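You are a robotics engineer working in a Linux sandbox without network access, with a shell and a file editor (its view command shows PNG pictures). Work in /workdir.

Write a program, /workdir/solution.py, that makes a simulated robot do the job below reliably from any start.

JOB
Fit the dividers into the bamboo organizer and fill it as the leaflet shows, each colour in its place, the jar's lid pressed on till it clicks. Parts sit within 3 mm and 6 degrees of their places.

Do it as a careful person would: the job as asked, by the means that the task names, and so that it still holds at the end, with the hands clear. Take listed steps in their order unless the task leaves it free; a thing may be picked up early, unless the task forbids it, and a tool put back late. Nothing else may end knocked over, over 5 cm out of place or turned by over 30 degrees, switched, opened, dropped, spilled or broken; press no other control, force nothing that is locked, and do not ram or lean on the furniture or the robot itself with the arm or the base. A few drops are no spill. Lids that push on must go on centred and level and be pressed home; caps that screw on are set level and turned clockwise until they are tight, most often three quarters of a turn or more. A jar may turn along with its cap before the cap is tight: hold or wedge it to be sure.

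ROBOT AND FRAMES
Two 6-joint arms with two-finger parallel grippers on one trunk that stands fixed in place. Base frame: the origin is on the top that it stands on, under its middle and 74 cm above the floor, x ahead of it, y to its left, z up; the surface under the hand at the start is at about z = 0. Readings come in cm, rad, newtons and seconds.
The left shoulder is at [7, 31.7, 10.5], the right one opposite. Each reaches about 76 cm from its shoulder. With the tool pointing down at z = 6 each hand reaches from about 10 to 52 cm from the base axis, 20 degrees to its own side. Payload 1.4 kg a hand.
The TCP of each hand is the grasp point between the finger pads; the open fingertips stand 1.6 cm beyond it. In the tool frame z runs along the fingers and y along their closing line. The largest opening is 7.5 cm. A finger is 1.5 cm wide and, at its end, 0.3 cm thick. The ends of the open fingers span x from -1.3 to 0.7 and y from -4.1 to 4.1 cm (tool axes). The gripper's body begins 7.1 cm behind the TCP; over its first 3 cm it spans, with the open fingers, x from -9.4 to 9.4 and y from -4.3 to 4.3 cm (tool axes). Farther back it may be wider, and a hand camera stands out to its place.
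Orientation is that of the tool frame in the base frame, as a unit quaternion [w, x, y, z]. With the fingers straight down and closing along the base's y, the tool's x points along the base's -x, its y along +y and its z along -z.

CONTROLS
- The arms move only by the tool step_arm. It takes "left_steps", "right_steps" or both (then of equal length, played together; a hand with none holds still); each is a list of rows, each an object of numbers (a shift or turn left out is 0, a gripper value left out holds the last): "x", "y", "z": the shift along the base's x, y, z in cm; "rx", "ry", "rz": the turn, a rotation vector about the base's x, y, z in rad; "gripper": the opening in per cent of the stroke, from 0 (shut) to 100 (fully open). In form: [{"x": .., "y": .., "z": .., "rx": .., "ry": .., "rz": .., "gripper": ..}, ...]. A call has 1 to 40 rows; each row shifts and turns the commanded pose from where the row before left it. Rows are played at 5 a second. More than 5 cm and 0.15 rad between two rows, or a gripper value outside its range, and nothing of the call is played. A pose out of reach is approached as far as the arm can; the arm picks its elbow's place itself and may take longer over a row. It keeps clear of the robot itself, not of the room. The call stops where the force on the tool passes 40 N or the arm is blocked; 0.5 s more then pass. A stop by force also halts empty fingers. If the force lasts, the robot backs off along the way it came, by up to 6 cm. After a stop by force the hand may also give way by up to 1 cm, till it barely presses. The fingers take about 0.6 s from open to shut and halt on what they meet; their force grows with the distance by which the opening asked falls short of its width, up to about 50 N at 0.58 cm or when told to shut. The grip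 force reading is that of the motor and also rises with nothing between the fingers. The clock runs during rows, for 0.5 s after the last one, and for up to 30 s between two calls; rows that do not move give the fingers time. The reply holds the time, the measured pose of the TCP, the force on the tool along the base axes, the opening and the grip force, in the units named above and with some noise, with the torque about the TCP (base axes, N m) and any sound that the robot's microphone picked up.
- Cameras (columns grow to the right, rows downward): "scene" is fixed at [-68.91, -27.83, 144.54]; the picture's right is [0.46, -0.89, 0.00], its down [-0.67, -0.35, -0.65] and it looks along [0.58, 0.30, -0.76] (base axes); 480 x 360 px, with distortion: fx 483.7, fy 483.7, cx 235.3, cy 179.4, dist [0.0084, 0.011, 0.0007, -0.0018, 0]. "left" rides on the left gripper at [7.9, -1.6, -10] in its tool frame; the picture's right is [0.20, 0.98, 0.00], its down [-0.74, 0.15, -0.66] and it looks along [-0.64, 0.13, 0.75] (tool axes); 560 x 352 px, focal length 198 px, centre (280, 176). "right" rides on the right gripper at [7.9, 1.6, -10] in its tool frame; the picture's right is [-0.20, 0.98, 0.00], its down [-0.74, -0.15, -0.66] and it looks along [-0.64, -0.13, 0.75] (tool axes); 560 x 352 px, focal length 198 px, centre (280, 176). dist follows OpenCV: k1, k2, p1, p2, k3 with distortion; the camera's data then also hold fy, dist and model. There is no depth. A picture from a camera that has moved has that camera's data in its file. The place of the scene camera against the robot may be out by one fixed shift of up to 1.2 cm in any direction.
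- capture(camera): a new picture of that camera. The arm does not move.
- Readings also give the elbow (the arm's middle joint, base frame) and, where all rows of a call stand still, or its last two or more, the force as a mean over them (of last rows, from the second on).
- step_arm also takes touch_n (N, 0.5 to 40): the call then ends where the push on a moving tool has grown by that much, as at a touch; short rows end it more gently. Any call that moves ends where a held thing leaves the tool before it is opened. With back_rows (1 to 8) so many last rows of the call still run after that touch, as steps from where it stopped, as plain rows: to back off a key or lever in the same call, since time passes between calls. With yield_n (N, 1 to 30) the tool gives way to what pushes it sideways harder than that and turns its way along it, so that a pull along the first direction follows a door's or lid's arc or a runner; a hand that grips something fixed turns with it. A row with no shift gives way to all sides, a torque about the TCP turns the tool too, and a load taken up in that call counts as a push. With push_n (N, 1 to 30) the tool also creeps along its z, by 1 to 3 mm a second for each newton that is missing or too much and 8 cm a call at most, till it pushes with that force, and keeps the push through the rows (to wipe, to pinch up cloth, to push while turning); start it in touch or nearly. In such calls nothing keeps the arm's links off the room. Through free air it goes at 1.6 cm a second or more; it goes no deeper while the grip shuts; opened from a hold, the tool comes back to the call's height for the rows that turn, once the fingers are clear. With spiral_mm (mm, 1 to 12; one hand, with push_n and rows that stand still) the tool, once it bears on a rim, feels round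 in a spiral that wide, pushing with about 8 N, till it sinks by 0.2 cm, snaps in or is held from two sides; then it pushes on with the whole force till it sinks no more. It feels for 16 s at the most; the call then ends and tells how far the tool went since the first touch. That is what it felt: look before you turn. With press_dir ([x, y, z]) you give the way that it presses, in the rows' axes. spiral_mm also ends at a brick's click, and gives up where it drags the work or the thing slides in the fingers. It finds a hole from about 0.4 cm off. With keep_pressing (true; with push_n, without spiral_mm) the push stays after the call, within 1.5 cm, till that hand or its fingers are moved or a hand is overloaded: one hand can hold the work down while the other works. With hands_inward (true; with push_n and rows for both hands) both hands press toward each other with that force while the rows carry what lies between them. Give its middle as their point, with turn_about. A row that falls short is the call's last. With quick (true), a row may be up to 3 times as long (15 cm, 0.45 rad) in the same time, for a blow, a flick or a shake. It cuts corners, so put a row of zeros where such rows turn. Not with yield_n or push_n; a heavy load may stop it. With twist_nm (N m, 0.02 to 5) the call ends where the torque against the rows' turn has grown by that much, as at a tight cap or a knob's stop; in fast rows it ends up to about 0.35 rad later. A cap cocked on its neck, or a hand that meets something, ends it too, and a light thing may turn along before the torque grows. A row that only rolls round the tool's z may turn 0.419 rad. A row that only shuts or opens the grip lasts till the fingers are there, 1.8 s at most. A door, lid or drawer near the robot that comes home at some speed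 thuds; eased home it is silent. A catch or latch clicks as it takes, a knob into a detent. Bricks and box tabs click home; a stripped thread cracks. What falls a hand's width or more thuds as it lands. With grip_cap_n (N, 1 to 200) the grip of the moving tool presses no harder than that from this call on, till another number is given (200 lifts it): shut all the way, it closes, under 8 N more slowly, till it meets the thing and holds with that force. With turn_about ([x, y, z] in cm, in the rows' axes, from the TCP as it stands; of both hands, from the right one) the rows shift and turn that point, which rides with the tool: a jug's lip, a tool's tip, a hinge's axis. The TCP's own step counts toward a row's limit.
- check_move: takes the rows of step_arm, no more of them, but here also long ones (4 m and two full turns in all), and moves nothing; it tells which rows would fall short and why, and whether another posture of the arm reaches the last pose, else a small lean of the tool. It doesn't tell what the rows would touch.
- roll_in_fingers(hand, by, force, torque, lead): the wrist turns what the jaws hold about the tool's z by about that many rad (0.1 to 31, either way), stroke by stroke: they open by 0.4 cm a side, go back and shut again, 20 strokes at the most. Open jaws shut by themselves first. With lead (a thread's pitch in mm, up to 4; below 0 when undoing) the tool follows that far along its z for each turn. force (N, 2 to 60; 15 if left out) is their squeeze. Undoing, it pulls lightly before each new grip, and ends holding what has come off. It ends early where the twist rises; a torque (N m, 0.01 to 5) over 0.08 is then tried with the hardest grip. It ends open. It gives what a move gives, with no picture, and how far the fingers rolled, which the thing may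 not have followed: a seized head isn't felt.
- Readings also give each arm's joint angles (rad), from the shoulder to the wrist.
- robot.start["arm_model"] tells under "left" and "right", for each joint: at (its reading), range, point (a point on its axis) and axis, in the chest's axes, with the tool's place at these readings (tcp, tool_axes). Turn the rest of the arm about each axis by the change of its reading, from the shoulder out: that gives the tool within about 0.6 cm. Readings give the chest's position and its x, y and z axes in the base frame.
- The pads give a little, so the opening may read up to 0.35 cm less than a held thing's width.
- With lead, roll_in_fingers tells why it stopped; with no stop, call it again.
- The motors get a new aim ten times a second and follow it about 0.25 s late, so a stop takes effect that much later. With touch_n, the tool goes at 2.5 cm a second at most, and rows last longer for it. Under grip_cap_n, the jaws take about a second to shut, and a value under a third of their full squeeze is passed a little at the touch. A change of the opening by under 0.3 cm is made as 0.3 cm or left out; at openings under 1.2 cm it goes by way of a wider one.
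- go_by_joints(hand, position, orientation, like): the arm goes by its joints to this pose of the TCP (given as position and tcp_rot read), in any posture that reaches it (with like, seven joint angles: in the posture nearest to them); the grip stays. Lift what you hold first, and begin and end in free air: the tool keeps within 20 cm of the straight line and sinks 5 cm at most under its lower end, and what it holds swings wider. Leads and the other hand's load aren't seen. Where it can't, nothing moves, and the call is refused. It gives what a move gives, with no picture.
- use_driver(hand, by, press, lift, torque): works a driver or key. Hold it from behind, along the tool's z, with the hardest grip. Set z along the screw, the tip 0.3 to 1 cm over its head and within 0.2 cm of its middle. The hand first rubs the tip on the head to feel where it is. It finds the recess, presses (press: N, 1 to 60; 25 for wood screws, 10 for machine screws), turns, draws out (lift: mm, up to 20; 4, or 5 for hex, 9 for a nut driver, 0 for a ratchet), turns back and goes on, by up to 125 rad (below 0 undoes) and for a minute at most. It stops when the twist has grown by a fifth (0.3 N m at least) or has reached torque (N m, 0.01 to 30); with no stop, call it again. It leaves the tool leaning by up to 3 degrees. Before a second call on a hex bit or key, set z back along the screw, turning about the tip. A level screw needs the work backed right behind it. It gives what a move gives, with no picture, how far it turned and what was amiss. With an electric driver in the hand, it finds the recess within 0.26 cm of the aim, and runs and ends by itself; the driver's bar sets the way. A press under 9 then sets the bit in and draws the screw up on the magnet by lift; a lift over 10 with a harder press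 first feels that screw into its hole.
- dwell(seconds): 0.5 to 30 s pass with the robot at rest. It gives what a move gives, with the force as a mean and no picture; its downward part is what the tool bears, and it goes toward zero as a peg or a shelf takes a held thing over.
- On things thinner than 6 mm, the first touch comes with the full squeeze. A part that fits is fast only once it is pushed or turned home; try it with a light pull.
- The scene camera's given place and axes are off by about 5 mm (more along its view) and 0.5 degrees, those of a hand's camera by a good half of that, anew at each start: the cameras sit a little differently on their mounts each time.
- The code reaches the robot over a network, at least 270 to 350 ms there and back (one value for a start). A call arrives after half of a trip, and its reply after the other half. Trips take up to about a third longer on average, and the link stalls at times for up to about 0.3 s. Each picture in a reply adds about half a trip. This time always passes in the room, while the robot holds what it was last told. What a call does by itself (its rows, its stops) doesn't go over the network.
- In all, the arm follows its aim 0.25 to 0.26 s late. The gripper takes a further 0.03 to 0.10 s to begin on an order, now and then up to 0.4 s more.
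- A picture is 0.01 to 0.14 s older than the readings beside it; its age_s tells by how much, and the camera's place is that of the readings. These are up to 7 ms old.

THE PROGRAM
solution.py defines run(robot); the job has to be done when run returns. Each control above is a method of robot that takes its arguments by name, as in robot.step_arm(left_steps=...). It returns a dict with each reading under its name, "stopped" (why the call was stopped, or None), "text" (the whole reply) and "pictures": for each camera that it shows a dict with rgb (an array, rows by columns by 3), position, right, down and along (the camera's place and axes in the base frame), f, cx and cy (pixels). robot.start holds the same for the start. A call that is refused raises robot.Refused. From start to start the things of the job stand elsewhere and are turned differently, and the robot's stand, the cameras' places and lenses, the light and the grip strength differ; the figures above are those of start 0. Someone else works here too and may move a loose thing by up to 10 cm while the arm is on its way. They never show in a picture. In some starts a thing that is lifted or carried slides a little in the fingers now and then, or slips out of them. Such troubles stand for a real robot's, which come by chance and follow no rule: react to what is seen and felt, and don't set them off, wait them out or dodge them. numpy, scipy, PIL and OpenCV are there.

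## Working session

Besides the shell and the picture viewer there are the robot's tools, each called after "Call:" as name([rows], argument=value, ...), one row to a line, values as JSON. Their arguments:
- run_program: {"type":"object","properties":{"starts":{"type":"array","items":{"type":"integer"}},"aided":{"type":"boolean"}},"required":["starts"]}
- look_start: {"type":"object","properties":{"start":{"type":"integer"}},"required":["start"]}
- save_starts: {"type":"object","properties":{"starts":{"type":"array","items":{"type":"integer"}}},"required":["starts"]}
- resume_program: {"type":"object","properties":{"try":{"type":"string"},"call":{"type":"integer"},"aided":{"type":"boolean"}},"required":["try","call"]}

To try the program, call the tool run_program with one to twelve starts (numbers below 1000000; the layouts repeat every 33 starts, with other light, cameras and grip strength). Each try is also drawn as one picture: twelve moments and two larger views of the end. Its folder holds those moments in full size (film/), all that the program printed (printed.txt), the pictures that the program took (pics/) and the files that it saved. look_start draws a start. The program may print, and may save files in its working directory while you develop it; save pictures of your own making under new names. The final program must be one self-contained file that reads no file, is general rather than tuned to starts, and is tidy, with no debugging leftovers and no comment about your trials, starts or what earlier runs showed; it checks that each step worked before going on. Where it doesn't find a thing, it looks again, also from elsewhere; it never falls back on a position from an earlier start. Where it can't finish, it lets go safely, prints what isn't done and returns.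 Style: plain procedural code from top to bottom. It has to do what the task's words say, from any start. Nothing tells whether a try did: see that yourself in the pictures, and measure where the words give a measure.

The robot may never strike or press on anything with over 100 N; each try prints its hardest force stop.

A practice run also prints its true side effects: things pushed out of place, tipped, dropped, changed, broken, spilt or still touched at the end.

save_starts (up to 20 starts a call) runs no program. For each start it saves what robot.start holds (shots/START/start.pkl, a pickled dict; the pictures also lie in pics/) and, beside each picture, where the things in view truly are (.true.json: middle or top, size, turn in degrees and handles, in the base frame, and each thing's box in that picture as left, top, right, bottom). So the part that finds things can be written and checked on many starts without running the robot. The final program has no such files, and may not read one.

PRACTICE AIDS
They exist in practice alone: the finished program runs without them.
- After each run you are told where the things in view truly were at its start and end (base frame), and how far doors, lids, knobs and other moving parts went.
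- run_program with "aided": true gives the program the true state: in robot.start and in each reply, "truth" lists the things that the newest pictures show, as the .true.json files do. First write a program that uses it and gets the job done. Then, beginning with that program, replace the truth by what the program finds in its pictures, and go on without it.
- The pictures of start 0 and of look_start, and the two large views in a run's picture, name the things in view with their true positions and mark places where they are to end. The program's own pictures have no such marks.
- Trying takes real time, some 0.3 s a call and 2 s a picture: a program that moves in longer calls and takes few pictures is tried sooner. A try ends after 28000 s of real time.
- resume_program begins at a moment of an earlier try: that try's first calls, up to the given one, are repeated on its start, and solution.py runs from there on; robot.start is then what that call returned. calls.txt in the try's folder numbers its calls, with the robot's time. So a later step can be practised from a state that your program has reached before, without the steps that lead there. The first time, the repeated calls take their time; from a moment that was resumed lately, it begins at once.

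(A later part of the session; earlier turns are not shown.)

```bash
cd /workdir; ls; ls src tools; wc -l src/*.py
```

```text
__pycache__
build.py
main.py
pics
runs
shots
solution.py
src
start0
tools
v
src:
a_math.py
b_shapes.py
c_filter.py
d_vision.py
e_seeing.py
f_ways.py
g_moves.py
h_grips.py
i_put.py
j_drag.py
k_fallen.py
y_survey.py
z_run.py

tools:
__pycache__
body.py
body2.py
body3.py
body4.py
body5.py
cal1.py
cal2.py
cal3.py
cal4.py
cal5.py
cal6.py
col.py
colstat.py
det.py
dev.py
devrun.py
ed.py
fake.py
fing.py
full_dev.py
geo0.py
hist.py
inhand.py
kin.py
lab.py
lay.py
layouts.pkl
leaf.py
leaf2.py
lf.py
map.py
mont.py
over.py
probe_fit.py
prof.py
resurvey.py
see.py
shapeopt.py
shares.py
slack.py
stc.py
stm.py
sumlog.py
t1.py
t2.py
tilts.py
top.py
why.py
x_ins.py
x_ins2.py
x_ins3.py
x_sum.py
   175 src/a_math.py
   158 src/b_shapes.py
   159 src/c_filter.py
   259 src/d_vision.py
   297 src/e_seeing.py
   141 src/f_ways.py
   138 src/g_moves.py
   181 src/h_grips.py
   203 src/i_put.py
   219 src/j_drag.py
   234 src/k_fallen.py
    53 src/y_survey.py
   176 src/z_run.py
  2393 total
```

```bash
cd /workdir; cat src/a_math.py src/b_shapes.py
```

```text
"""Fit the dividers into the bamboo organizer and fill it as the leaflet shows.

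The left arm does the work. Its hand camera measures the things, the held part and the
arm's own error by fitting shape models to the pictures, and one Kalman filter keeps all
of these estimates. Lengths are in cm, angles in rad, and poses are 4 x 4 matrices.
"""
import re
from contextlib import suppress
from types import SimpleNamespace

import cv2
import numpy as np
from scipy.sparse import csr_matrix
from scipy.sparse.csgraph import dijkstra
from scipy.spatial import ConvexHull
from scipy.spatial.transform import Rotation

DEG = np.pi / 180
S = SimpleNamespace()


class Trouble(Exception):
    """A step did not work."""


class NoWay(Trouble):
    """The arm cannot get to a pose."""


class NoGrip(Trouble):
    """No grip suits a part."""


class NotFound(Trouble):
    """A thing is nowhere to be seen."""


# ---------------------------------------------------------------- poses

def pose(x=0.0, y=0.0, z=0.0, yaw=0.0, pitch=0.0, roll=0.0):
    """Pose from a place and turns about z, y and x. Arrays give a stack of poses."""
    x, y, z, yaw, pitch, roll = np.broadcast_arrays(x, y, z, yaw, pitch, roll)
    ca, sa, cb, sb, cc, sc = (f(a) for a in (yaw, pitch, roll) for f in (np.cos, np.sin))
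    zero = np.zeros(x.shape)
    rows = [ca * cb, ca * sb * sc - sa * cc, ca * sb * cc + sa * sc, x,
            sa * cb, sa * sb * sc + ca * cc, sa * sb * cc - ca * sc, y,
            -sb, cb * sc, cb * cc, z, zero, zero, zero, zero + 1]
    return np.stack(rows, -1).reshape(x.shape + (4, 4))


def tool_pose(x, y, z, heading, tilt):
    """Tool pointing down, its fingertips swung out along the heading by the tilt."""
    return pose(x, y, z, heading, np.pi - tilt)


def inverse(T):
    return np.linalg.inv(T)


def carry(T, points):
    """Points given in the frame T, expressed in the frame that T is given in."""
    return points @ np.swapaxes(T[..., :3, :3], -1, -2) + T[..., None, :3, 3]


def from_twist(twist):
    T = np.eye(4)
    T[:3, :3] = cv2.Rodrigues(np.array(twist[3:], float))[0]
    T[:3, 3] = twist[:3]
    return T


def to_twist(T):
    return np.r_[T[:3, 3], Rotation.from_matrix(T[:3, :3]).as_rotvec()]


def adjoint(T):
    """Matrix that takes a twist from the frame T to the frame that T is given in."""
    R = T[:3, :3]
    return np.block([[R, np.cross(T[:3, 3], R.T).T], [np.zeros((3, 3)), R]])


def difference(start, goal):
    """Shift and turn, both along the base axes, that lead from one pose to another."""
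    turn = Rotation.from_matrix(goal[:3, :3] @ start[:3, :3].T).as_rotvec()
    return np.r_[goal[:3, 3] - start[:3, 3], turn]


def shifted(T, step):
    """The pose after a shift and a turn along the base axes."""
    moved = from_twist(step) @ T
    moved[:3, 3] = T[:3, 3] + step[:3]
    return moved


def raised(T, height):
    return pose(z=height) @ T


def apart(start, goals):
    """How far a pose is from others, a turn counting as the way of a point 12 cm out."""
    return norm(goals[..., :3, 3] - start[:3, 3]) + 8.5 * norm(norm(goals[..., :3, :3] - start[:3, :3]))


def yaw_of(T):
    return np.arctan2(T[..., 1, 0], T[..., 0, 0])


def wrap(angle):
    return (angle + np.pi) % (2 * np.pi) - np.pi


def norm(vectors):
    return np.linalg.norm(vectors, axis=-1)


def unit(vectors):
    return vectors / (norm(vectors)[..., None] + 1e-12)


def combinations(*choices):
    """Every combination of the choices, as one flat array for each of them."""
    return [grid.ravel() for grid in np.meshgrid(*choices, indexing='ij')]


# ---------------------------------------------------------------- the left arm

ARM_BASE = np.array([6.0, 30.0])
SHOULDER_OUT, SHOULDER_UP = 2.0, 10.5
UPPER_ARM, FOREARM, WRIST_LINK, ELBOW_BEND = 26.4, 25.22, 7.37, 0.2404
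WRIST_IN_TOOL = np.array([-4.4, 0.0, -16.66, 1.0])
JOINT_RANGE = np.array([[-2.58, 3.01], [-1.53, 2.05], [0.42, 3.05],
                        [-1.535, 1.535], [0.04, 3.1], [-2.059, 2.059]])


def links_of(joints):
    """Frames on the six joints and of the tool, for one or many sets of joint angles."""
    q = np.moveaxis(joints, -1, 0)
    base = pose(*ARM_BASE, SHOULDER_UP, -q[0])
    shoulder = base @ pose(SHOULDER_OUT, pitch=q[1])
    elbow = shoulder @ pose(z=UPPER_ARM, pitch=q[2] - ELBOW_BEND)
    bend = elbow @ pose(z=FOREARM, pitch=q[3] + ELBOW_BEND)
    wrist = bend @ pose(z=WRIST_LINK, roll=np.pi / 2 - q[4])
    roll = wrist @ pose(yaw=-q[5])
    return base, shoulder, elbow, bend, wrist, roll, roll @ pose(*-WRIST_IN_TOOL[:3])


def joints_for(tools):
    """Joint angles for tool poses. For a pose out of reach the elbow is straight."""
    wrist = tools @ WRIST_IN_TOOL
    out = wrist[..., :2] - ARM_BASE
    azimuth = np.arctan2(out[..., 1], out[..., 0])
    M = pose(yaw=-azimuth) @ tools
    pitch = np.arctan2(M[..., 0, 2], M[..., 2, 2]) % (2 * np.pi)
    r = norm(out) - SHOULDER_OUT - WRIST_LINK * np.sin(pitch)
    z = wrist[..., 2] - SHOULDER_UP - WRIST_LINK * np.cos(pitch)
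    cosine = (r * r + z * z - UPPER_ARM ** 2 - FOREARM ** 2) / (2 * UPPER_ARM * FOREARM)
    fold = np.arccos(np.clip(cosine, -1, 1))
    lift = np.arctan2(r, z) - np.arctan2(FOREARM * np.sin(fold), UPPER_ARM + FOREARM * np.cos(fold))
    joints = np.stack([-azimuth, lift, fold + ELBOW_BEND, pitch - lift - fold - ELBOW_BEND,
                       np.pi / 2 + np.arcsin(np.clip(M[..., 1, 2], -1, 1)),
                       -np.arctan2(M[..., 1, 0], M[..., 1, 1])], -1)
    return joints


def room_of(joints):
    """How far the joints stay inside their ranges. For the elbow, 1 cm of reach counts as 0.1."""
    room = np.minimum(joints - JOINT_RANGE[:, 0], JOINT_RANGE[:, 1] - joints)
    spare_reach = 6.45 * np.square((joints[..., 2] - ELBOW_BEND).clip(0)) - 0.21
    return np.minimum(room.min(-1), spare_reach / 10)


def joint_screws(joints):
    """The twist in the base frame that a turn of each joint gives the tool."""
    screws = [adjoint(link)[:, axis] for link, axis in zip(links_of(joints), (5, 4, 4, 4, 3, 5))]
    return np.array(screws).T * [-1, 1, 1, 1, -1, -1]


# ---------------------------------------------------------------- shapes

def solid(corners, colour):
    """A convex solid with its faces, and its edges as two ends and two face normals."""
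    corners = np.array(corners, float)
    hull = ConvexHull(corners)
    normals = hull.equations[:, :3]
    edges = [[*corners[np.delete(triangle, k)], normals[face], normals[other]]
             for face, triangle in enumerate(hull.simplices)
             for k, other in enumerate(hull.neighbors[face])
             if other > face and normals[face] @ normals[other] < 0.9999]
    return dict(corners=corners, planes=np.unique(hull.equations.round(6), axis=0),
                edges=np.array(edges), colour=colour)


def box(xs, ys, zs, colour):
    return solid([(x, y, z) for x in xs for y in ys for z in zs], colour)


def drum(profile, colour, x=0.0, y=0.0):
    """A round solid from pairs of radius and height."""
    angles = np.arange(24) * 15 * DEG
    return solid([(x + 1.005 * r * np.cos(a), y + 1.005 * r * np.sin(a), z)
                  for r, z in profile for a in angles], colour)


def between(low, high, cuts, width):
    """The stretches from low to high that cuts of this width leave."""
    ends = [low, *(cut + side * width / 2 for cut in sorted(cuts) for side in (-1, 1)), high]
    return list(zip(ends[::2], ends[1::2]))


def shape(parts):
    """Convex solids joined into one shape. Its skin is a set of points along its edges."""
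    most = max(len(part['planes']) for part in parts)
    corners = np.vstack([part['corners'] for part in parts])
    low, high = corners.min(0), corners.max(0)
    edges = np.vstack([part['edges'] for part in parts])
    skin = np.vstack([np.linspace(a, b, int(3 * norm(b - a)) + 2) for a, b in edges[:, :2]])
    skin = skin[np.unique((skin / 0.8).round(), axis=0, return_index=True)[1]]
    return SimpleNamespace(
        planes=np.array([np.resize(part['planes'], (most, 4)) for part in parts]),
        colours=np.array([COLOUR_NAMES.index(part['colour']) for part in parts]),
        edges=edges, skin=skin, corners=corners, middle=(low + high) / 2, half=(high - low) / 2)


def organizer_shape():
    parts = [box((-10.4, 10.4), (-7.6, 7.6), (0, FLOOR), 'bamboo')]
    for side in (-1, 1):
        parts.append(box((-11, 11), (7.6 * side, 8.2 * side), (0, RIM), 'bamboo'))
        parts.append(box((10.4 * side, 11 * side), (-7.6, 7.6), (0, RIM), 'bamboo'))
        for xs in between(-10.4, 10.4, GROOVES_X if side > 0 else GROOVES_X[:2], GROOVE):
            parts.append(box(xs, (7.2 * side, 7.6 * side), (FLOOR, RIM), 'bamboo'))
        for ys in between(-7.2, 7.2, GROOVES_Y, GROOVE):
            parts.append(box((10 * side, 10.4 * side), ys, (FLOOR, RIM), 'bamboo'))
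    return shape(parts)


def divider_shape(length, notches, notched_on_top):
    whole, cut = ((0, 2), (2, 4)) if notched_on_top else ((2, 4), (0, 2))
    parts = [box((-length / 2, length / 2), (-0.2, 0.2), whole, 'brown')]
    parts += [box(xs, (-0.2, 0.2), cut, 'brown')
              for xs in between(-length / 2, length / 2, notches, NOTCH)]
    return shape(parts)


def rack_shape():
    return shape([box((-4.5, 4.5), (-8.2, 8.2), (0, SLOT_FLOOR), 'pale')] +
                 [box((-4.5, 4.5), ys, (SLOT_FLOOR, 1.7), 'pale')
                  for ys in between(-8.2, 8.2, SLOTS.values(), 0.6)])


def stand_shape():
    return shape([box((-5.4, 5.4), (-1.8, 1.8), (0, HOLE_FLOOR), 'white')] +
                 [box((-5.4, 5.4), (side * HOLE / 2, side * 1.8), (HOLE_FLOOR, 5.4), 'white')
                  for side in (-1, 1)] +
                 [box(xs, (-HOLE / 2, HOLE / 2), (HOLE_FLOOR, 5.4), 'white')
                  for xs in between(-5.4, 5.4, (-HOLE_PITCH, 0, HOLE_PITCH), HOLE)])


def polish_shape(colour):
    return shape([drum([(1.6, 0), (1.65, 3.17), (0.82, 4.47)], colour),
                  drum([(0.87, 4.47), (0.75, 8)], colour)])


def lipstick_shape(colour):
    return shape([drum([(0.94, 0), (0.94, 2.4)], 'black'),
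                  drum([(1.0, 2.4), (1.0, 7.2)], colour)])


def jar_shape():
    """The jar. The swabs in its mouth show as a pale patch without clear edges."""
    swabs = {**drum([(1.7, 6.9), (1.7, 7.01)], 'white'), 'edges': np.zeros((0, 4, 3))}
    return shape([drum([(2.5, 0), (2.5, 6.3)], 'green'), drum([(2.27, 6.3), (2.27, 7)], 'green'), swabs])


def finger_shape(side):
    """A finger, with its pad in the plane y = 0."""
    rings = [[(x, side * y, z) for x in (back, 0.72) for y in ys] for z, back, ys in
             [(1.42, -0.48, (0, 0.25)), (-1.23, -2.55, (0, 0.71)), (-6.6, -8.26, (0.69, 2.94))]]
    return shape([solid(rings[0] + rings[1], 'black'), solid(rings[1] + rings[2], 'black')])


# Mean and spread of each colour's redness, blueness and brightness against the table.
COLOURS = {
    'table': [(0.0, 0.0, -0.1), (0.03, 0.03, 0.28)],
    'white': [(0.02, -0.01, 0.4), (0.03, 0.04, 0.22)],
    'black': [(0.0, 0.01, -1.4), (0.06, 0.06, 0.33)],
    'bamboo': [(0.26, -0.49, 0.0), (0.05, 0.08, 0.4)],
    'pale': [(0.16, -0.26, -0.1), (0.04, 0.06, 0.35)],
    'brown': [(0.39, -0.42, -0.6), (0.07, 0.1, 0.3)],
    'red': [(1.03, 0.06, -0.08), (0.22, 0.07, 0.33)],
    'teal': [(-0.78, 0.03, -0.25), (0.2, 0.05, 0.33)],
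    'yellow': [(0.15, -1.05, 0.25), (0.06, 0.25, 0.33)],
    'blue': [(-0.25, 0.56, -0.12), (0.1, 0.12, 0.35)],
    'pink': [(0.56, 0.2, 0.2), (0.06, 0.06, 0.3)],
    'orange': [(0.7, -0.82, 0.2), (0.07, 0.17, 0.3)],
    'purple': [(0.38, 0.67, -0.18), (0.08, 0.13, 0.33)],
    'green': [(-0.26, -0.21, -0.15), (0.07, 0.06, 0.4)],
}
COLOUR_NAMES = list(COLOURS)
TABLE, WHITE, BLACK = 0, 1, 2
FLOOR, RIM, GROOVE, NOTCH, SLOT_FLOOR = 0.5, 4.6, 0.48, 0.5, 0.5
GROOVES_X, GROOVES_Y = (-5.8, -1.4, 4.4), (-3.0, 1.4)
HOLE, HOLE_PITCH, HOLE_FLOOR = 2.25, 3.4, 2.8
SLOTS = {'first long divider': 3.4, 'second long divider': 6.8, 'first cross divider': -3.4,
         'second cross divider': 0.0, 'short divider': -6.8}
FINGERS = ['finger -', 'finger +']
PADS = pose(-0.1, 0, 0.7)
ROBOT_PARTS = ['trunk', 'arm base', 'right hand']
DIVIDERS = list(SLOTS)
POLISHES = [colour + ' polish' for colour in ('red', 'teal', 'yellow', 'blue')]
LIPSTICKS = [colour + ' lipstick' for colour in ('pink', 'orange', 'purple')]

SHAPES = {
    'organizer': organizer_shape(),
    'rack': rack_shape(),
    **{name: divider_shape(20.6, GROOVES_X, True) for name in DIVIDERS[:2]},
    **{name: divider_shape(15.0, GROOVES_Y, False) for name in DIVIDERS[2:4]},
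    'short divider': divider_shape(10.2, [-1.0], False),
    **{name: polish_shape(name.split()[0]) for name in POLISHES},
    **{name: lipstick_shape(name.split()[0]) for name in LIPSTICKS},
    'stand': stand_shape(),
    'jar': jar_shape(),
    'lid': shape([drum([(2.6, 0), (2.6, 1.4)], 'white')]),
    'leaflet': shape([solid([(x, y, z) for y in (-21, 21)
                             for x, z in ((0, 0), (14, 26.5), (19.3, 0))], 'white')]),
    'trunk': shape([drum([(6.5, 0), (6.5, 10)], 'black'), drum([(3.5, 10), (3.5, 60)], 'black')]),
    'arm base': shape([drum([(4.5, 0), (4.5, 13)], 'black')]),
    'right hand': shape([drum([(5, -2), (10, 6), (10, 30)], 'black')]),
    # The space from which the robot keeps its hand by itself.
    'body zone': shape([drum([(8, 0), (8, 7)], 'black', 4.8, 26.5), drum([(5, 0), (5, 17.5)], 'black', 6.9, 29.5),
                        drum([(9, 0), (2, 46)], 'black', -3.7, -1.8)]),
    'finger -': finger_shape(-1),
    'finger +': finger_shape(1),
}
```

```bash
cd /workdir; cat src/c_filter.py src/d_vision.py
```

```text
# ---------------------------------------------------------------- estimates

EXACT = np.zeros(6)
HAND_SPREAD = np.repeat([0.13, 0.3 * DEG], 3)
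JOINT_ERROR_SPREAD = np.array([0.7, 0.9, 1.0, 4.0, 1.5, 2.0]) * DEG


def start_estimates(start):
    """Set up the joints' errors and a frame for each part of the arm and each shape."""
    names = ['base', 'hand', 'camera', *SHAPES]
    S.frames = {name: SimpleNamespace(parent=None, local=np.eye(4), at=slice(6 * k + 6, 6 * k + 12))
                for k, name in enumerate(names)}
    S.joint_error = np.zeros(6)
    S.covariance = np.diag(np.r_[JOINT_ERROR_SPREAD ** 2, np.zeros(6 * len(names))])
    S.known, S.lost, S.fallen, S.held = [], set(), set(), None
    S.tries, S.random, S.taken_from, S.snapped = 0, np.random.default_rng(0), np.eye(4), False
    S.mount = inverse(read_pose(start)) @ camera_pose(start['pictures']['left'])
    set_frame('base', None, np.eye(4), [2.0] * 3 + [0.8 * DEG] * 3)
    set_frame('hand', 'arm', np.eye(4), HAND_SPREAD)
    set_frame('camera', 'hand', S.mount, [0.25] * 3 + [0.35 * DEG] * 3)
    for finger in FINGERS:
        set_frame(finger, 'hand', np.eye(4), EXACT)
    set_frame('arm base', None, pose(*ARM_BASE), EXACT)
    set_frame('right hand', None, pose(*start['right_position']), EXACT)
    for divider, y in SLOTS.items():
        set_frame(divider, 'rack', pose(0, y, SLOT_FLOOR), [0.1, 0.04, 0.01, 0.01, 0.001, 0.003])
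    # In the middle of the work space the fingertips are read right to some millimetres.
    S.reading = tool_pose(40, 24, 8, 0, 0)
    note_reading(S.reading)
    hold_to('hand', None, S.reading, [0.6] * 3 + [1.0] * 3)
    note_reply(start)
    S.aim = S.reading


def read_pose(reply):
    T = pose(*reply['left_position'])
    T[:3, :3] = Rotation.from_quat(np.roll(reply['left_tcp_rot'], -1)).as_matrix()
    return T


def camera_pose(picture):
    T = pose(*picture['position'])
    axes = np.array([picture['right'], picture['down'], picture['along']]).T
    T[:3, :3] = Rotation.from_matrix(axes).as_matrix()
    return T


def note_reply(reply):
    S.reply = reply
    S.opening = reply['left_opening']
    for finger, side in zip(FINGERS, (-1, 1)):
        S.frames[finger].local = pose(y=side * S.opening / 2)
    note_reading(read_pose(reply))


def note_reading(reading):
    """Take in a new pose reading. The farther the hand went, the less its error is known."""
    kept = np.exp(-apart(S.reading, reading) / 30)
    hand = S.frames['hand']
    hand.local = from_twist(kept * to_twist(hand.local))
    S.covariance[hand.at] *= kept
    S.covariance[:, hand.at] *= kept
    loosen('hand', np.sqrt(1 - kept ** 2) * HAND_SPREAD)
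    S.reading, S.joints = reading, joints_for(reading)
    work_out_arm()


def work_out_arm():
    S.arm = links_of(S.joints + S.joint_error)[-1]
    S.screws = joint_screws(S.joints + S.joint_error)


def place_of(name):
    """The estimated pose of a frame in the base frame."""
    if name is None:
        return np.eye(4)
    if name == 'arm':
        return S.frames['base'].local @ S.arm
    return place_of(S.frames[name].parent) @ S.frames[name].local


def relative(name, other):
    return inverse(place_of(other)) @ place_of(name)


def sensitivity(name, other=None):
    """How the pose of a frame against another, in its own axes, depends on the state."""
    rows = np.zeros((6, len(S.covariance)))
    for link, sign in ((name, 1), (other, -1)):
        while link is not None:
            if link == 'arm':
                rows[:, :6] += sign * adjoint(place_of('base')) @ S.screws
                link = 'base'
            rows[:, S.frames[link].at] += sign * adjoint(place_of(link))
            link = S.frames[link].parent
    return adjoint(inverse(place_of(name))) @ rows


def uncertainty(name, other=None):
    rows = sensitivity(name, other)
    return rows @ S.covariance @ rows.T


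def set_frame(name, parent, local, spread):
    """Start a frame anew at this pose, independent of all that was known of it."""
    frame = S.frames[name]
    frame.parent, frame.local = parent, np.array(local)
    S.covariance[frame.at] = 0
    S.covariance[:, frame.at] = 0
    loosen(name, spread)


def loosen(name, spread, axes=np.eye(4)):
    """Allow for a frame having moved by this much, along axes that are given in it."""
    at, change = S.frames[name].at, adjoint(axes) * spread
    S.covariance[at, at] += change @ change.T


def loosen_on_table(name, shift, turn):
    """Allow for a thing having slid and turned on its support."""
    upright = inverse(place_of(name))
    upright[:3, 3] = 0
    loosen(name, [shift, shift, 0.005, 5e-4, 5e-4, turn], upright)


def attach(name, parent):
    """From now on the frame rides with this parent."""
    frame = S.frames[name]
    change = np.eye(len(S.covariance))
    change[frame.at] = sensitivity(name, parent)
    frame.local, frame.parent = relative(name, parent), parent
    S.covariance = change @ S.covariance @ change.T


def update(name, other, information, twist):
    """Take in that a frame lies off by this twist against another."""
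    rows = sensitivity(name, other)
    spread = S.covariance @ rows.T
    gain = spread @ np.linalg.solve(np.eye(6) + information @ rows @ spread, information)
    S.covariance = S.covariance - gain @ spread.T
    S.covariance = (S.covariance + S.covariance.T) / 2
    change = gain @ twist
    S.joint_error = S.joint_error + change[:6]
    work_out_arm()
    for frame in S.frames.values():
        frame.local = frame.local @ from_twist(change[frame.at])


def hold_to(name, other, target, spread):
    """Take in that a frame lies at this pose against another, within the spread."""
    update(name, other, np.diag(1 / np.square(spread)), to_twist(inverse(relative(name, other)) @ target))


def riding_with(name):
    """A known thing and all that rides with it."""
    return [name] + [rider for other in S.known if S.frames[other].parent == name
                     for rider in riding_with(other)]


# ---------------------------------------------------------------- pictures


EDGE_WEIGHT = 0.2
GRIPPER_BODY = np.array([(x, y, z) for x, z in ((1.4, -6.2), (3, -10)) for y in (-5.2, 5.2)])


def project(view, points):
    """Pixels of points given in the camera's frame."""
    return view.focal * points[..., :2] / np.maximum(points[..., 2:], 0.5) + view.centre


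def rays_through(view, pixels):
    rays = np.concatenate([(pixels - view.centre) / view.focal, np.ones_like(pixels[..., :1])], -1)
    return rays @ place_of('camera')[:3, :3].T


def sample(image, pixels):
    """The image at these pixels, interpolated. Outside of it the values are 0."""
    flat = pixels.reshape(-1, pixels.shape[-2], 2).astype(np.float32)
    return cv2.remap(image, flat, None, cv2.INTER_LINEAR).reshape(pixels.shape[:-1] + image.shape[2:])


def colour_features(rgb):
    """Redness, blueness and brightness against the colour of the table."""
    light = np.log((rgb + 6) / (S.table_colour + 6))
    red, green, blue = np.moveaxis(light, -1, 0)
    return np.stack([red - green, blue - green, light.max(-1)], -1).astype(np.float32)


def colour_likelihoods(features):
    """For each colour, how well each pixel agrees with it."""
    likely = []
    for mean, spread in np.float32(list(COLOURS.values())):
        distance = np.square((features - mean) / spread) @ np.ones(3, np.float32)
        likely.append(1 / (spread.prod() * np.square(np.square(1 + distance / 6))))
    return np.array(likely)


def make_view(picture):
    rgb = picture['rgb'].astype(np.float32)
    features = colour_features(cv2.GaussianBlur(rgb, (0, 0), 0.6))
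    view = SimpleNamespace(rgb=rgb, features=features, likely=colour_likelihoods(features), shares={},
                           focal=picture['f'],
                           centre=np.array([picture['cx'], picture['cy']]) - 0.5,
                           reading=camera_pose(picture) @ inverse(S.mount))
    tone = np.sqrt(cv2.GaussianBlur(rgb, (0, 0), 0.7) / S.table_colour.astype(np.float32))
    view.slopes = [cv2.Scharr(tone, -1, *order) / 32 for order in ((1, 0), (0, 1))]
    return view


def clear_of_hand(view, fingers):
    """The part of the picture that neither the gripper's body nor these fingers hide."""
    clear = np.zeros(view.rgb.shape[:2], np.float32)
    clear[2:-2, 2:-2] = 1
    outlines = [carry(relative('hand', 'camera'), GRIPPER_BODY)]
    for finger in fingers:
        outlines += np.split(carry(relative(finger, 'camera'), SHAPES[finger].corners), 2)
    for outline in outlines:
        hull = cv2.convexHull(project(view, outline).round().astype(np.int32))
        cv2.fillConvexPoly(clear, hull, 0)
        cv2.polylines(clear, [hull], True, 0, 5)
    return clear


def cast(rays, names):
    """What the camera's rays meet first: its depth, its colour and its face's normal."""
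    origin = place_of('camera')[:3, 3]
    depth = np.where(rays[:, 2] < -0.01, -origin[2] / np.minimum(rays[:, 2], -0.01), 1e4) + 0.01
    colour = np.zeros(len(rays), int)
    normal = np.tile([0.0, 0.0, 1.0], (len(rays), 1))
    for name in names:
        model, T = SHAPES[name], place_of(name)
        start, along = (origin - T[:3, 3]) @ T[:3, :3], rays @ T[:3, :3] + 1e-12
        ends = (model.middle + np.array([[-1], [1]]) * model.half - start)[:, None] / along
        near = np.flatnonzero(ends.min(0).max(-1) <= ends.max(0).min(-1))
        if not len(near):
            continue
        slope = np.einsum('nk,pfk->npf', along[near], model.planes[..., :3], optimize=True) + 1e-14
        reach = -(model.planes[..., :3] @ start + model.planes[..., 3]) / slope
        entries = np.where(slope < 0, reach, -np.inf)
        entry = entries.max(-1)
        entry[(entry > np.where(slope > 0, reach, np.inf).min(-1)) | (entry < 0)] = np.inf
        part = entry.argmin(1)
        first = np.flatnonzero(entry.min(1) < depth[near])
        hit, part = near[first], part[first]
        depth[hit], colour[hit] = entry[first, part], model.colours[part]
        normal[hit] = model.planes[part, entries[first, part].argmax(-1), :3] @ T[:3, :3].T
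    return depth, colour, normal


def visible_edges(view, names, spacing=3.0):
    """Points on the edges of these things that should show, in the first thing's frame.

    Each comes with its pixel, the picture's normal that points out of the thing, the
    colours on its two sides and the way its pixel moves with the first thing's twist.
    """
    to_camera = relative(names[0], 'camera')
    points, tangents = [], []
    for name in names:
        edges, eye = SHAPES[name].edges, relative('camera', name)[:3, 3]
        facing = (edges[:, 2:] * (eye - edges[:, :1])).sum(-1) > 0
        sharp = (edges[:, 2] * edges[:, 3]).sum(-1) < 0.85
        edges = edges[(facing[:, 0] != facing[:, 1]) | (facing[:, 0] & sharp)]
        span, sight = edges[:, 1] - edges[:, 0], edges[:, :2].mean(1) - eye
        length = view.focal * norm(np.cross(span, unit(sight))) / np.maximum(norm(sight), 6)
        ends = np.cumsum(length / spacing)
        marks = np.arange(0.5, ends[-1]) if len(ends) else np.zeros(0)
        k = np.searchsorted(ends, marks)
        share = 1 - (ends[k] - marks) * spacing / length[k]
        T = relative(name, names[0])
        points.append(carry(T, edges[k, 0] + share[:, None] * span[k]))
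        tangents.append(unit(span[k]) @ T[:3, :3].T)
    points, tangents = np.vstack(points), np.vstack(tangents)
    seen = carry(to_camera, points)
    pixels = project(view, seen)
    keep = (seen[:, 2] > 2) & (sample(view.clear, np.vstack([pixels, [0, 0]]))[:-1] > 0.99)
    points, tangents, seen, pixels = points[keep], tangents[keep], seen[keep], pixels[keep]

    along = unit(project(view, seen + 0.01 * tangents @ to_camera[:3, :3].T) - pixels)
    normals = along[:, ::-1] * [1, -1]
    sides = np.vstack([pixels - 0.02 * normals, pixels + 0.02 * normals])
    depth, colour, face = (np.array(np.split(found, 2))
                           for found in cast(rays_through(view, sides), {*S.known, *names}))
    miss = np.abs(depth - seen[:, 2])
    flip = np.where(miss.max(0) < 0.08, colour[1] > colour[0], miss[1] < miss[0])
    normals[flip] *= -1
    colour[:, flip] = colour[::-1, flip]
    crease = ((face[0] * face[1]).sum(-1) < 0.85) | (miss.max(0) > 0.3)
    shows = (miss.min(0) < 0.08) & (depth.min(0) > seen[:, 2] - 0.08) & (
        (colour[0] != colour[1]) | crease & (colour[0] != BLACK))

    slope = np.zeros((len(points), 2, 3))
    slope[:, 0, 0] = slope[:, 1, 1] = 1
    slope[:, :, 2] = -seen[:, :2] / seen[:, 2:]
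    slope = view.focal / seen[:, 2, None, None] * slope @ to_camera[:3, :3]
    motion = np.concatenate([slope, np.cross(points[:, None], slope)], -1)
    return SimpleNamespace(points=points[shows], pixels=pixels[shows], normals=normals[shows],
                           inner=colour[0, shows], outer=colour[1, shows], motion=motion[shows])


def edges_after(view, names, twist):
    """The visible edges if these things were moved together by the first one's twist."""
    move = place_of(names[0]) @ from_twist(twist) @ inverse(place_of(names[0]))
    before = {name: S.frames[name].local for name in names if S.frames[name].parent not in names}
    for name, local in before.items():
        S.frames[name].local = local @ inverse(place_of(name)) @ move @ place_of(name)
    edges = visible_edges(view, names)
    for name, local in before.items():
        S.frames[name].local = local
    return edges


def colour_share(view, inner, outer):
    """How likely each pixel is to show one colour rather than the other or the background."""
    if (inner, outer) not in view.shares:
        rivals = {outer, BLACK} if inner == WHITE else {outer, TABLE, WHITE, BLACK} - {inner}
        total = view.likely[inner] + sum(view.likely[rival] for rival in rivals) + 0.3
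        view.shares[inner, outer] = view.likely[inner] / total
    return view.shares[inner, outer]


def colour_step(view, edges, pixels, reach):
    """How clearly each edge's own colour ends at these pixels, from -1 to 1."""
    step = np.zeros(pixels.shape[:-1], np.float32)
    for inner, outer in set(zip(edges.inner, edges.outer)):
        own = (edges.inner == inner) & (edges.outer == outer)
        share, offset = colour_share(view, inner, outer), reach * edges.normals[own]
        step[:, own] = sample(share, pixels[:, own] - offset) - sample(share, pixels[:, own] + offset)
    return step


def search_outline(view, edges, prior):
    """The twist, among those that the prior allows, that best fits the colours' outline."""
    outline = np.flatnonzero(edges.inner != edges.outer)
    outline = outline[::1 + len(outline) // 200]
    edges = SimpleNamespace(**{key: value[outline] for key, value in vars(edges).items()})
    metric = np.einsum('nik,nil->kl', edges.motion, edges.motion) / len(outline)
    random = np.random.default_rng(0)
    best = np.zeros((1, 6))
    for size in (40, 10, 6, 3):
        spread = np.linalg.cholesky(inverse(inverse(2 * prior) + metric / size ** 2))
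        draws = np.vstack([best, np.resize(best, (600, 6)) + random.normal(size=(600, 6)) @ spread.T])
        pixels = edges.pixels + np.einsum('nik,mk->mni', edges.motion, draws, optimize=True)
        clear = sample(view.clear, pixels)
        step = sum(colour_step(view, edges, pixels, reach) for reach in (2, 4, 7)) / 3
        score = (step * clear + 0.15 * (1 - clear)).mean(1)
        best = draws[np.argsort(0.004 * (draws @ inverse(prior) * draws).sum(1) - score)[:6]]
    return best[0]


def edge_peaks(view, edges, reach):
    """The clearest steps in the picture along each edge's normal: where, and how clear."""
    steps = np.arange(-reach - 0.5, reach + 0.6, 0.5)
    pixels = edges.pixels + steps[:, None, None] * edges.normals
    along = edges.normals[:, ::-1] * [1, -1]
    slope = sum(sample(view.slopes[k], pixels + side * along) * edges.normals[:, k, None]
                for k in (0, 1) for side in (-1, 0, 1)) / 3
    strength = norm(slope) * (sample(view.clear, pixels) > 0.99)
    fitting = np.where(edges.inner == edges.outer, 0.6,
                       0.3 + np.clip(colour_step(view, edges, pixels, 2), -0.25, 0.7))
    before, at, after = strength[:-2], strength[1:-1], strength[2:]
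    clearness = fitting[1:-1] * at ** 2 / (at ** 2 + 0.025 ** 2) * ((at >= before) & (at > after))
    offsets = steps[1:-1, None] + 0.25 * (after - before) / np.maximum(2 * at - before - after, 1e-9)
    order = np.argsort(-clearness, 0)[:4]
    return np.take_along_axis(offsets, order, 0), np.take_along_axis(clearness, order, 0)


def pull_to_peaks(rows, offsets, clearness, prior, twists, scales):
    """Let each twist settle on the peaks. Gives the best one with its normal equations."""
    for scale in scales:
        left = offsets - (twists @ rows.T)[:, None]
        near = clearness * np.exp(-0.5 * np.minimum(np.square(left / scale), 50))
        total = near.sum(1) + 0.08
        information = np.einsum('mn,nk,nl->mkl', EDGE_WEIGHT * near.sum(1) / total / scale ** 2,
                                rows, rows, optimize=True)
        pull = EDGE_WEIGHT * (near * offsets).sum(1) / total / scale ** 2 @ rows
        score = EDGE_WEIGHT * np.log(total).sum(1) - 0.5 * (twists @ inverse(prior) * twists).sum(1)
        twists = np.linalg.solve(information + inverse(prior), pull[..., None])[..., 0]
    k = score.argmax()
    return twists[k], information[k], pull[k], near[k].max(0), score[k] + 1.5 * EDGE_WEIGHT * len(rows)


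def fit(view, names):
    """Fit these things, as one rigid body, to the picture. The estimates stay as they are.

    Gives the twist of the first thing, its information matrix, how unlikely it was, the
    evidence for it, the shares of the outline and of the creases that were found, their
    sum and the outline's length in pixels. Gives None if too little shows.
    """
    prior = uncertainty(names[0], 'camera') + 1e-10 * np.eye(6)
    twist, random = np.zeros(6), np.random.default_rng(0)
    edges = visible_edges(view, names)
    if len(edges.points) < 10:
        return None
    doubt = np.sqrt(np.einsum('nik,kl,nil->n', edges.motion, prior, edges.motion).mean())
    if doubt > 4 and (edges.inner != edges.outer).sum() >= 8:
        twist = search_outline(view, edges, prior)
    for reach, starts in [(12, 60)] * int(doubt > 2) + [(6, 30), (2.5, 1)]:
        if twist.any():
            edges = edges_after(view, names, twist)
        if len(edges.points) < 10:
            return None
        offsets, clearness = edge_peaks(view, edges, reach)
        rows = np.einsum('ni,nik->nk', edges.normals, edges.motion)
        spread = inverse(inverse(2 * prior) + rows.T @ rows / len(rows) / (reach / 5) ** 2)
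        twists = twist + random.normal(size=(starts, 6)) @ np.linalg.cholesky(spread).T
        twists[0] = twist
        scales = np.geomspace(max(reach / 4, 1), 0.7, 7)
        twist, information, pull, found, score = pull_to_peaks(rows, offsets + rows @ twist, clearness,
                                                               prior, twists, scales)
    outline = edges.inner != edges.outer
    share, creases = ((found[kind] > 0.1).sum() / max(kind.sum(), 1) for kind in (outline, ~outline))
    return SimpleNamespace(twist=np.linalg.solve(information + 1e-4 * inverse(prior), pull),
                           information=information, length=3 * outline.sum(), score=score,
                           surprise=twist @ np.linalg.solve(prior, twist),
                           share=share, creases=creases, quality=share + creases)
```

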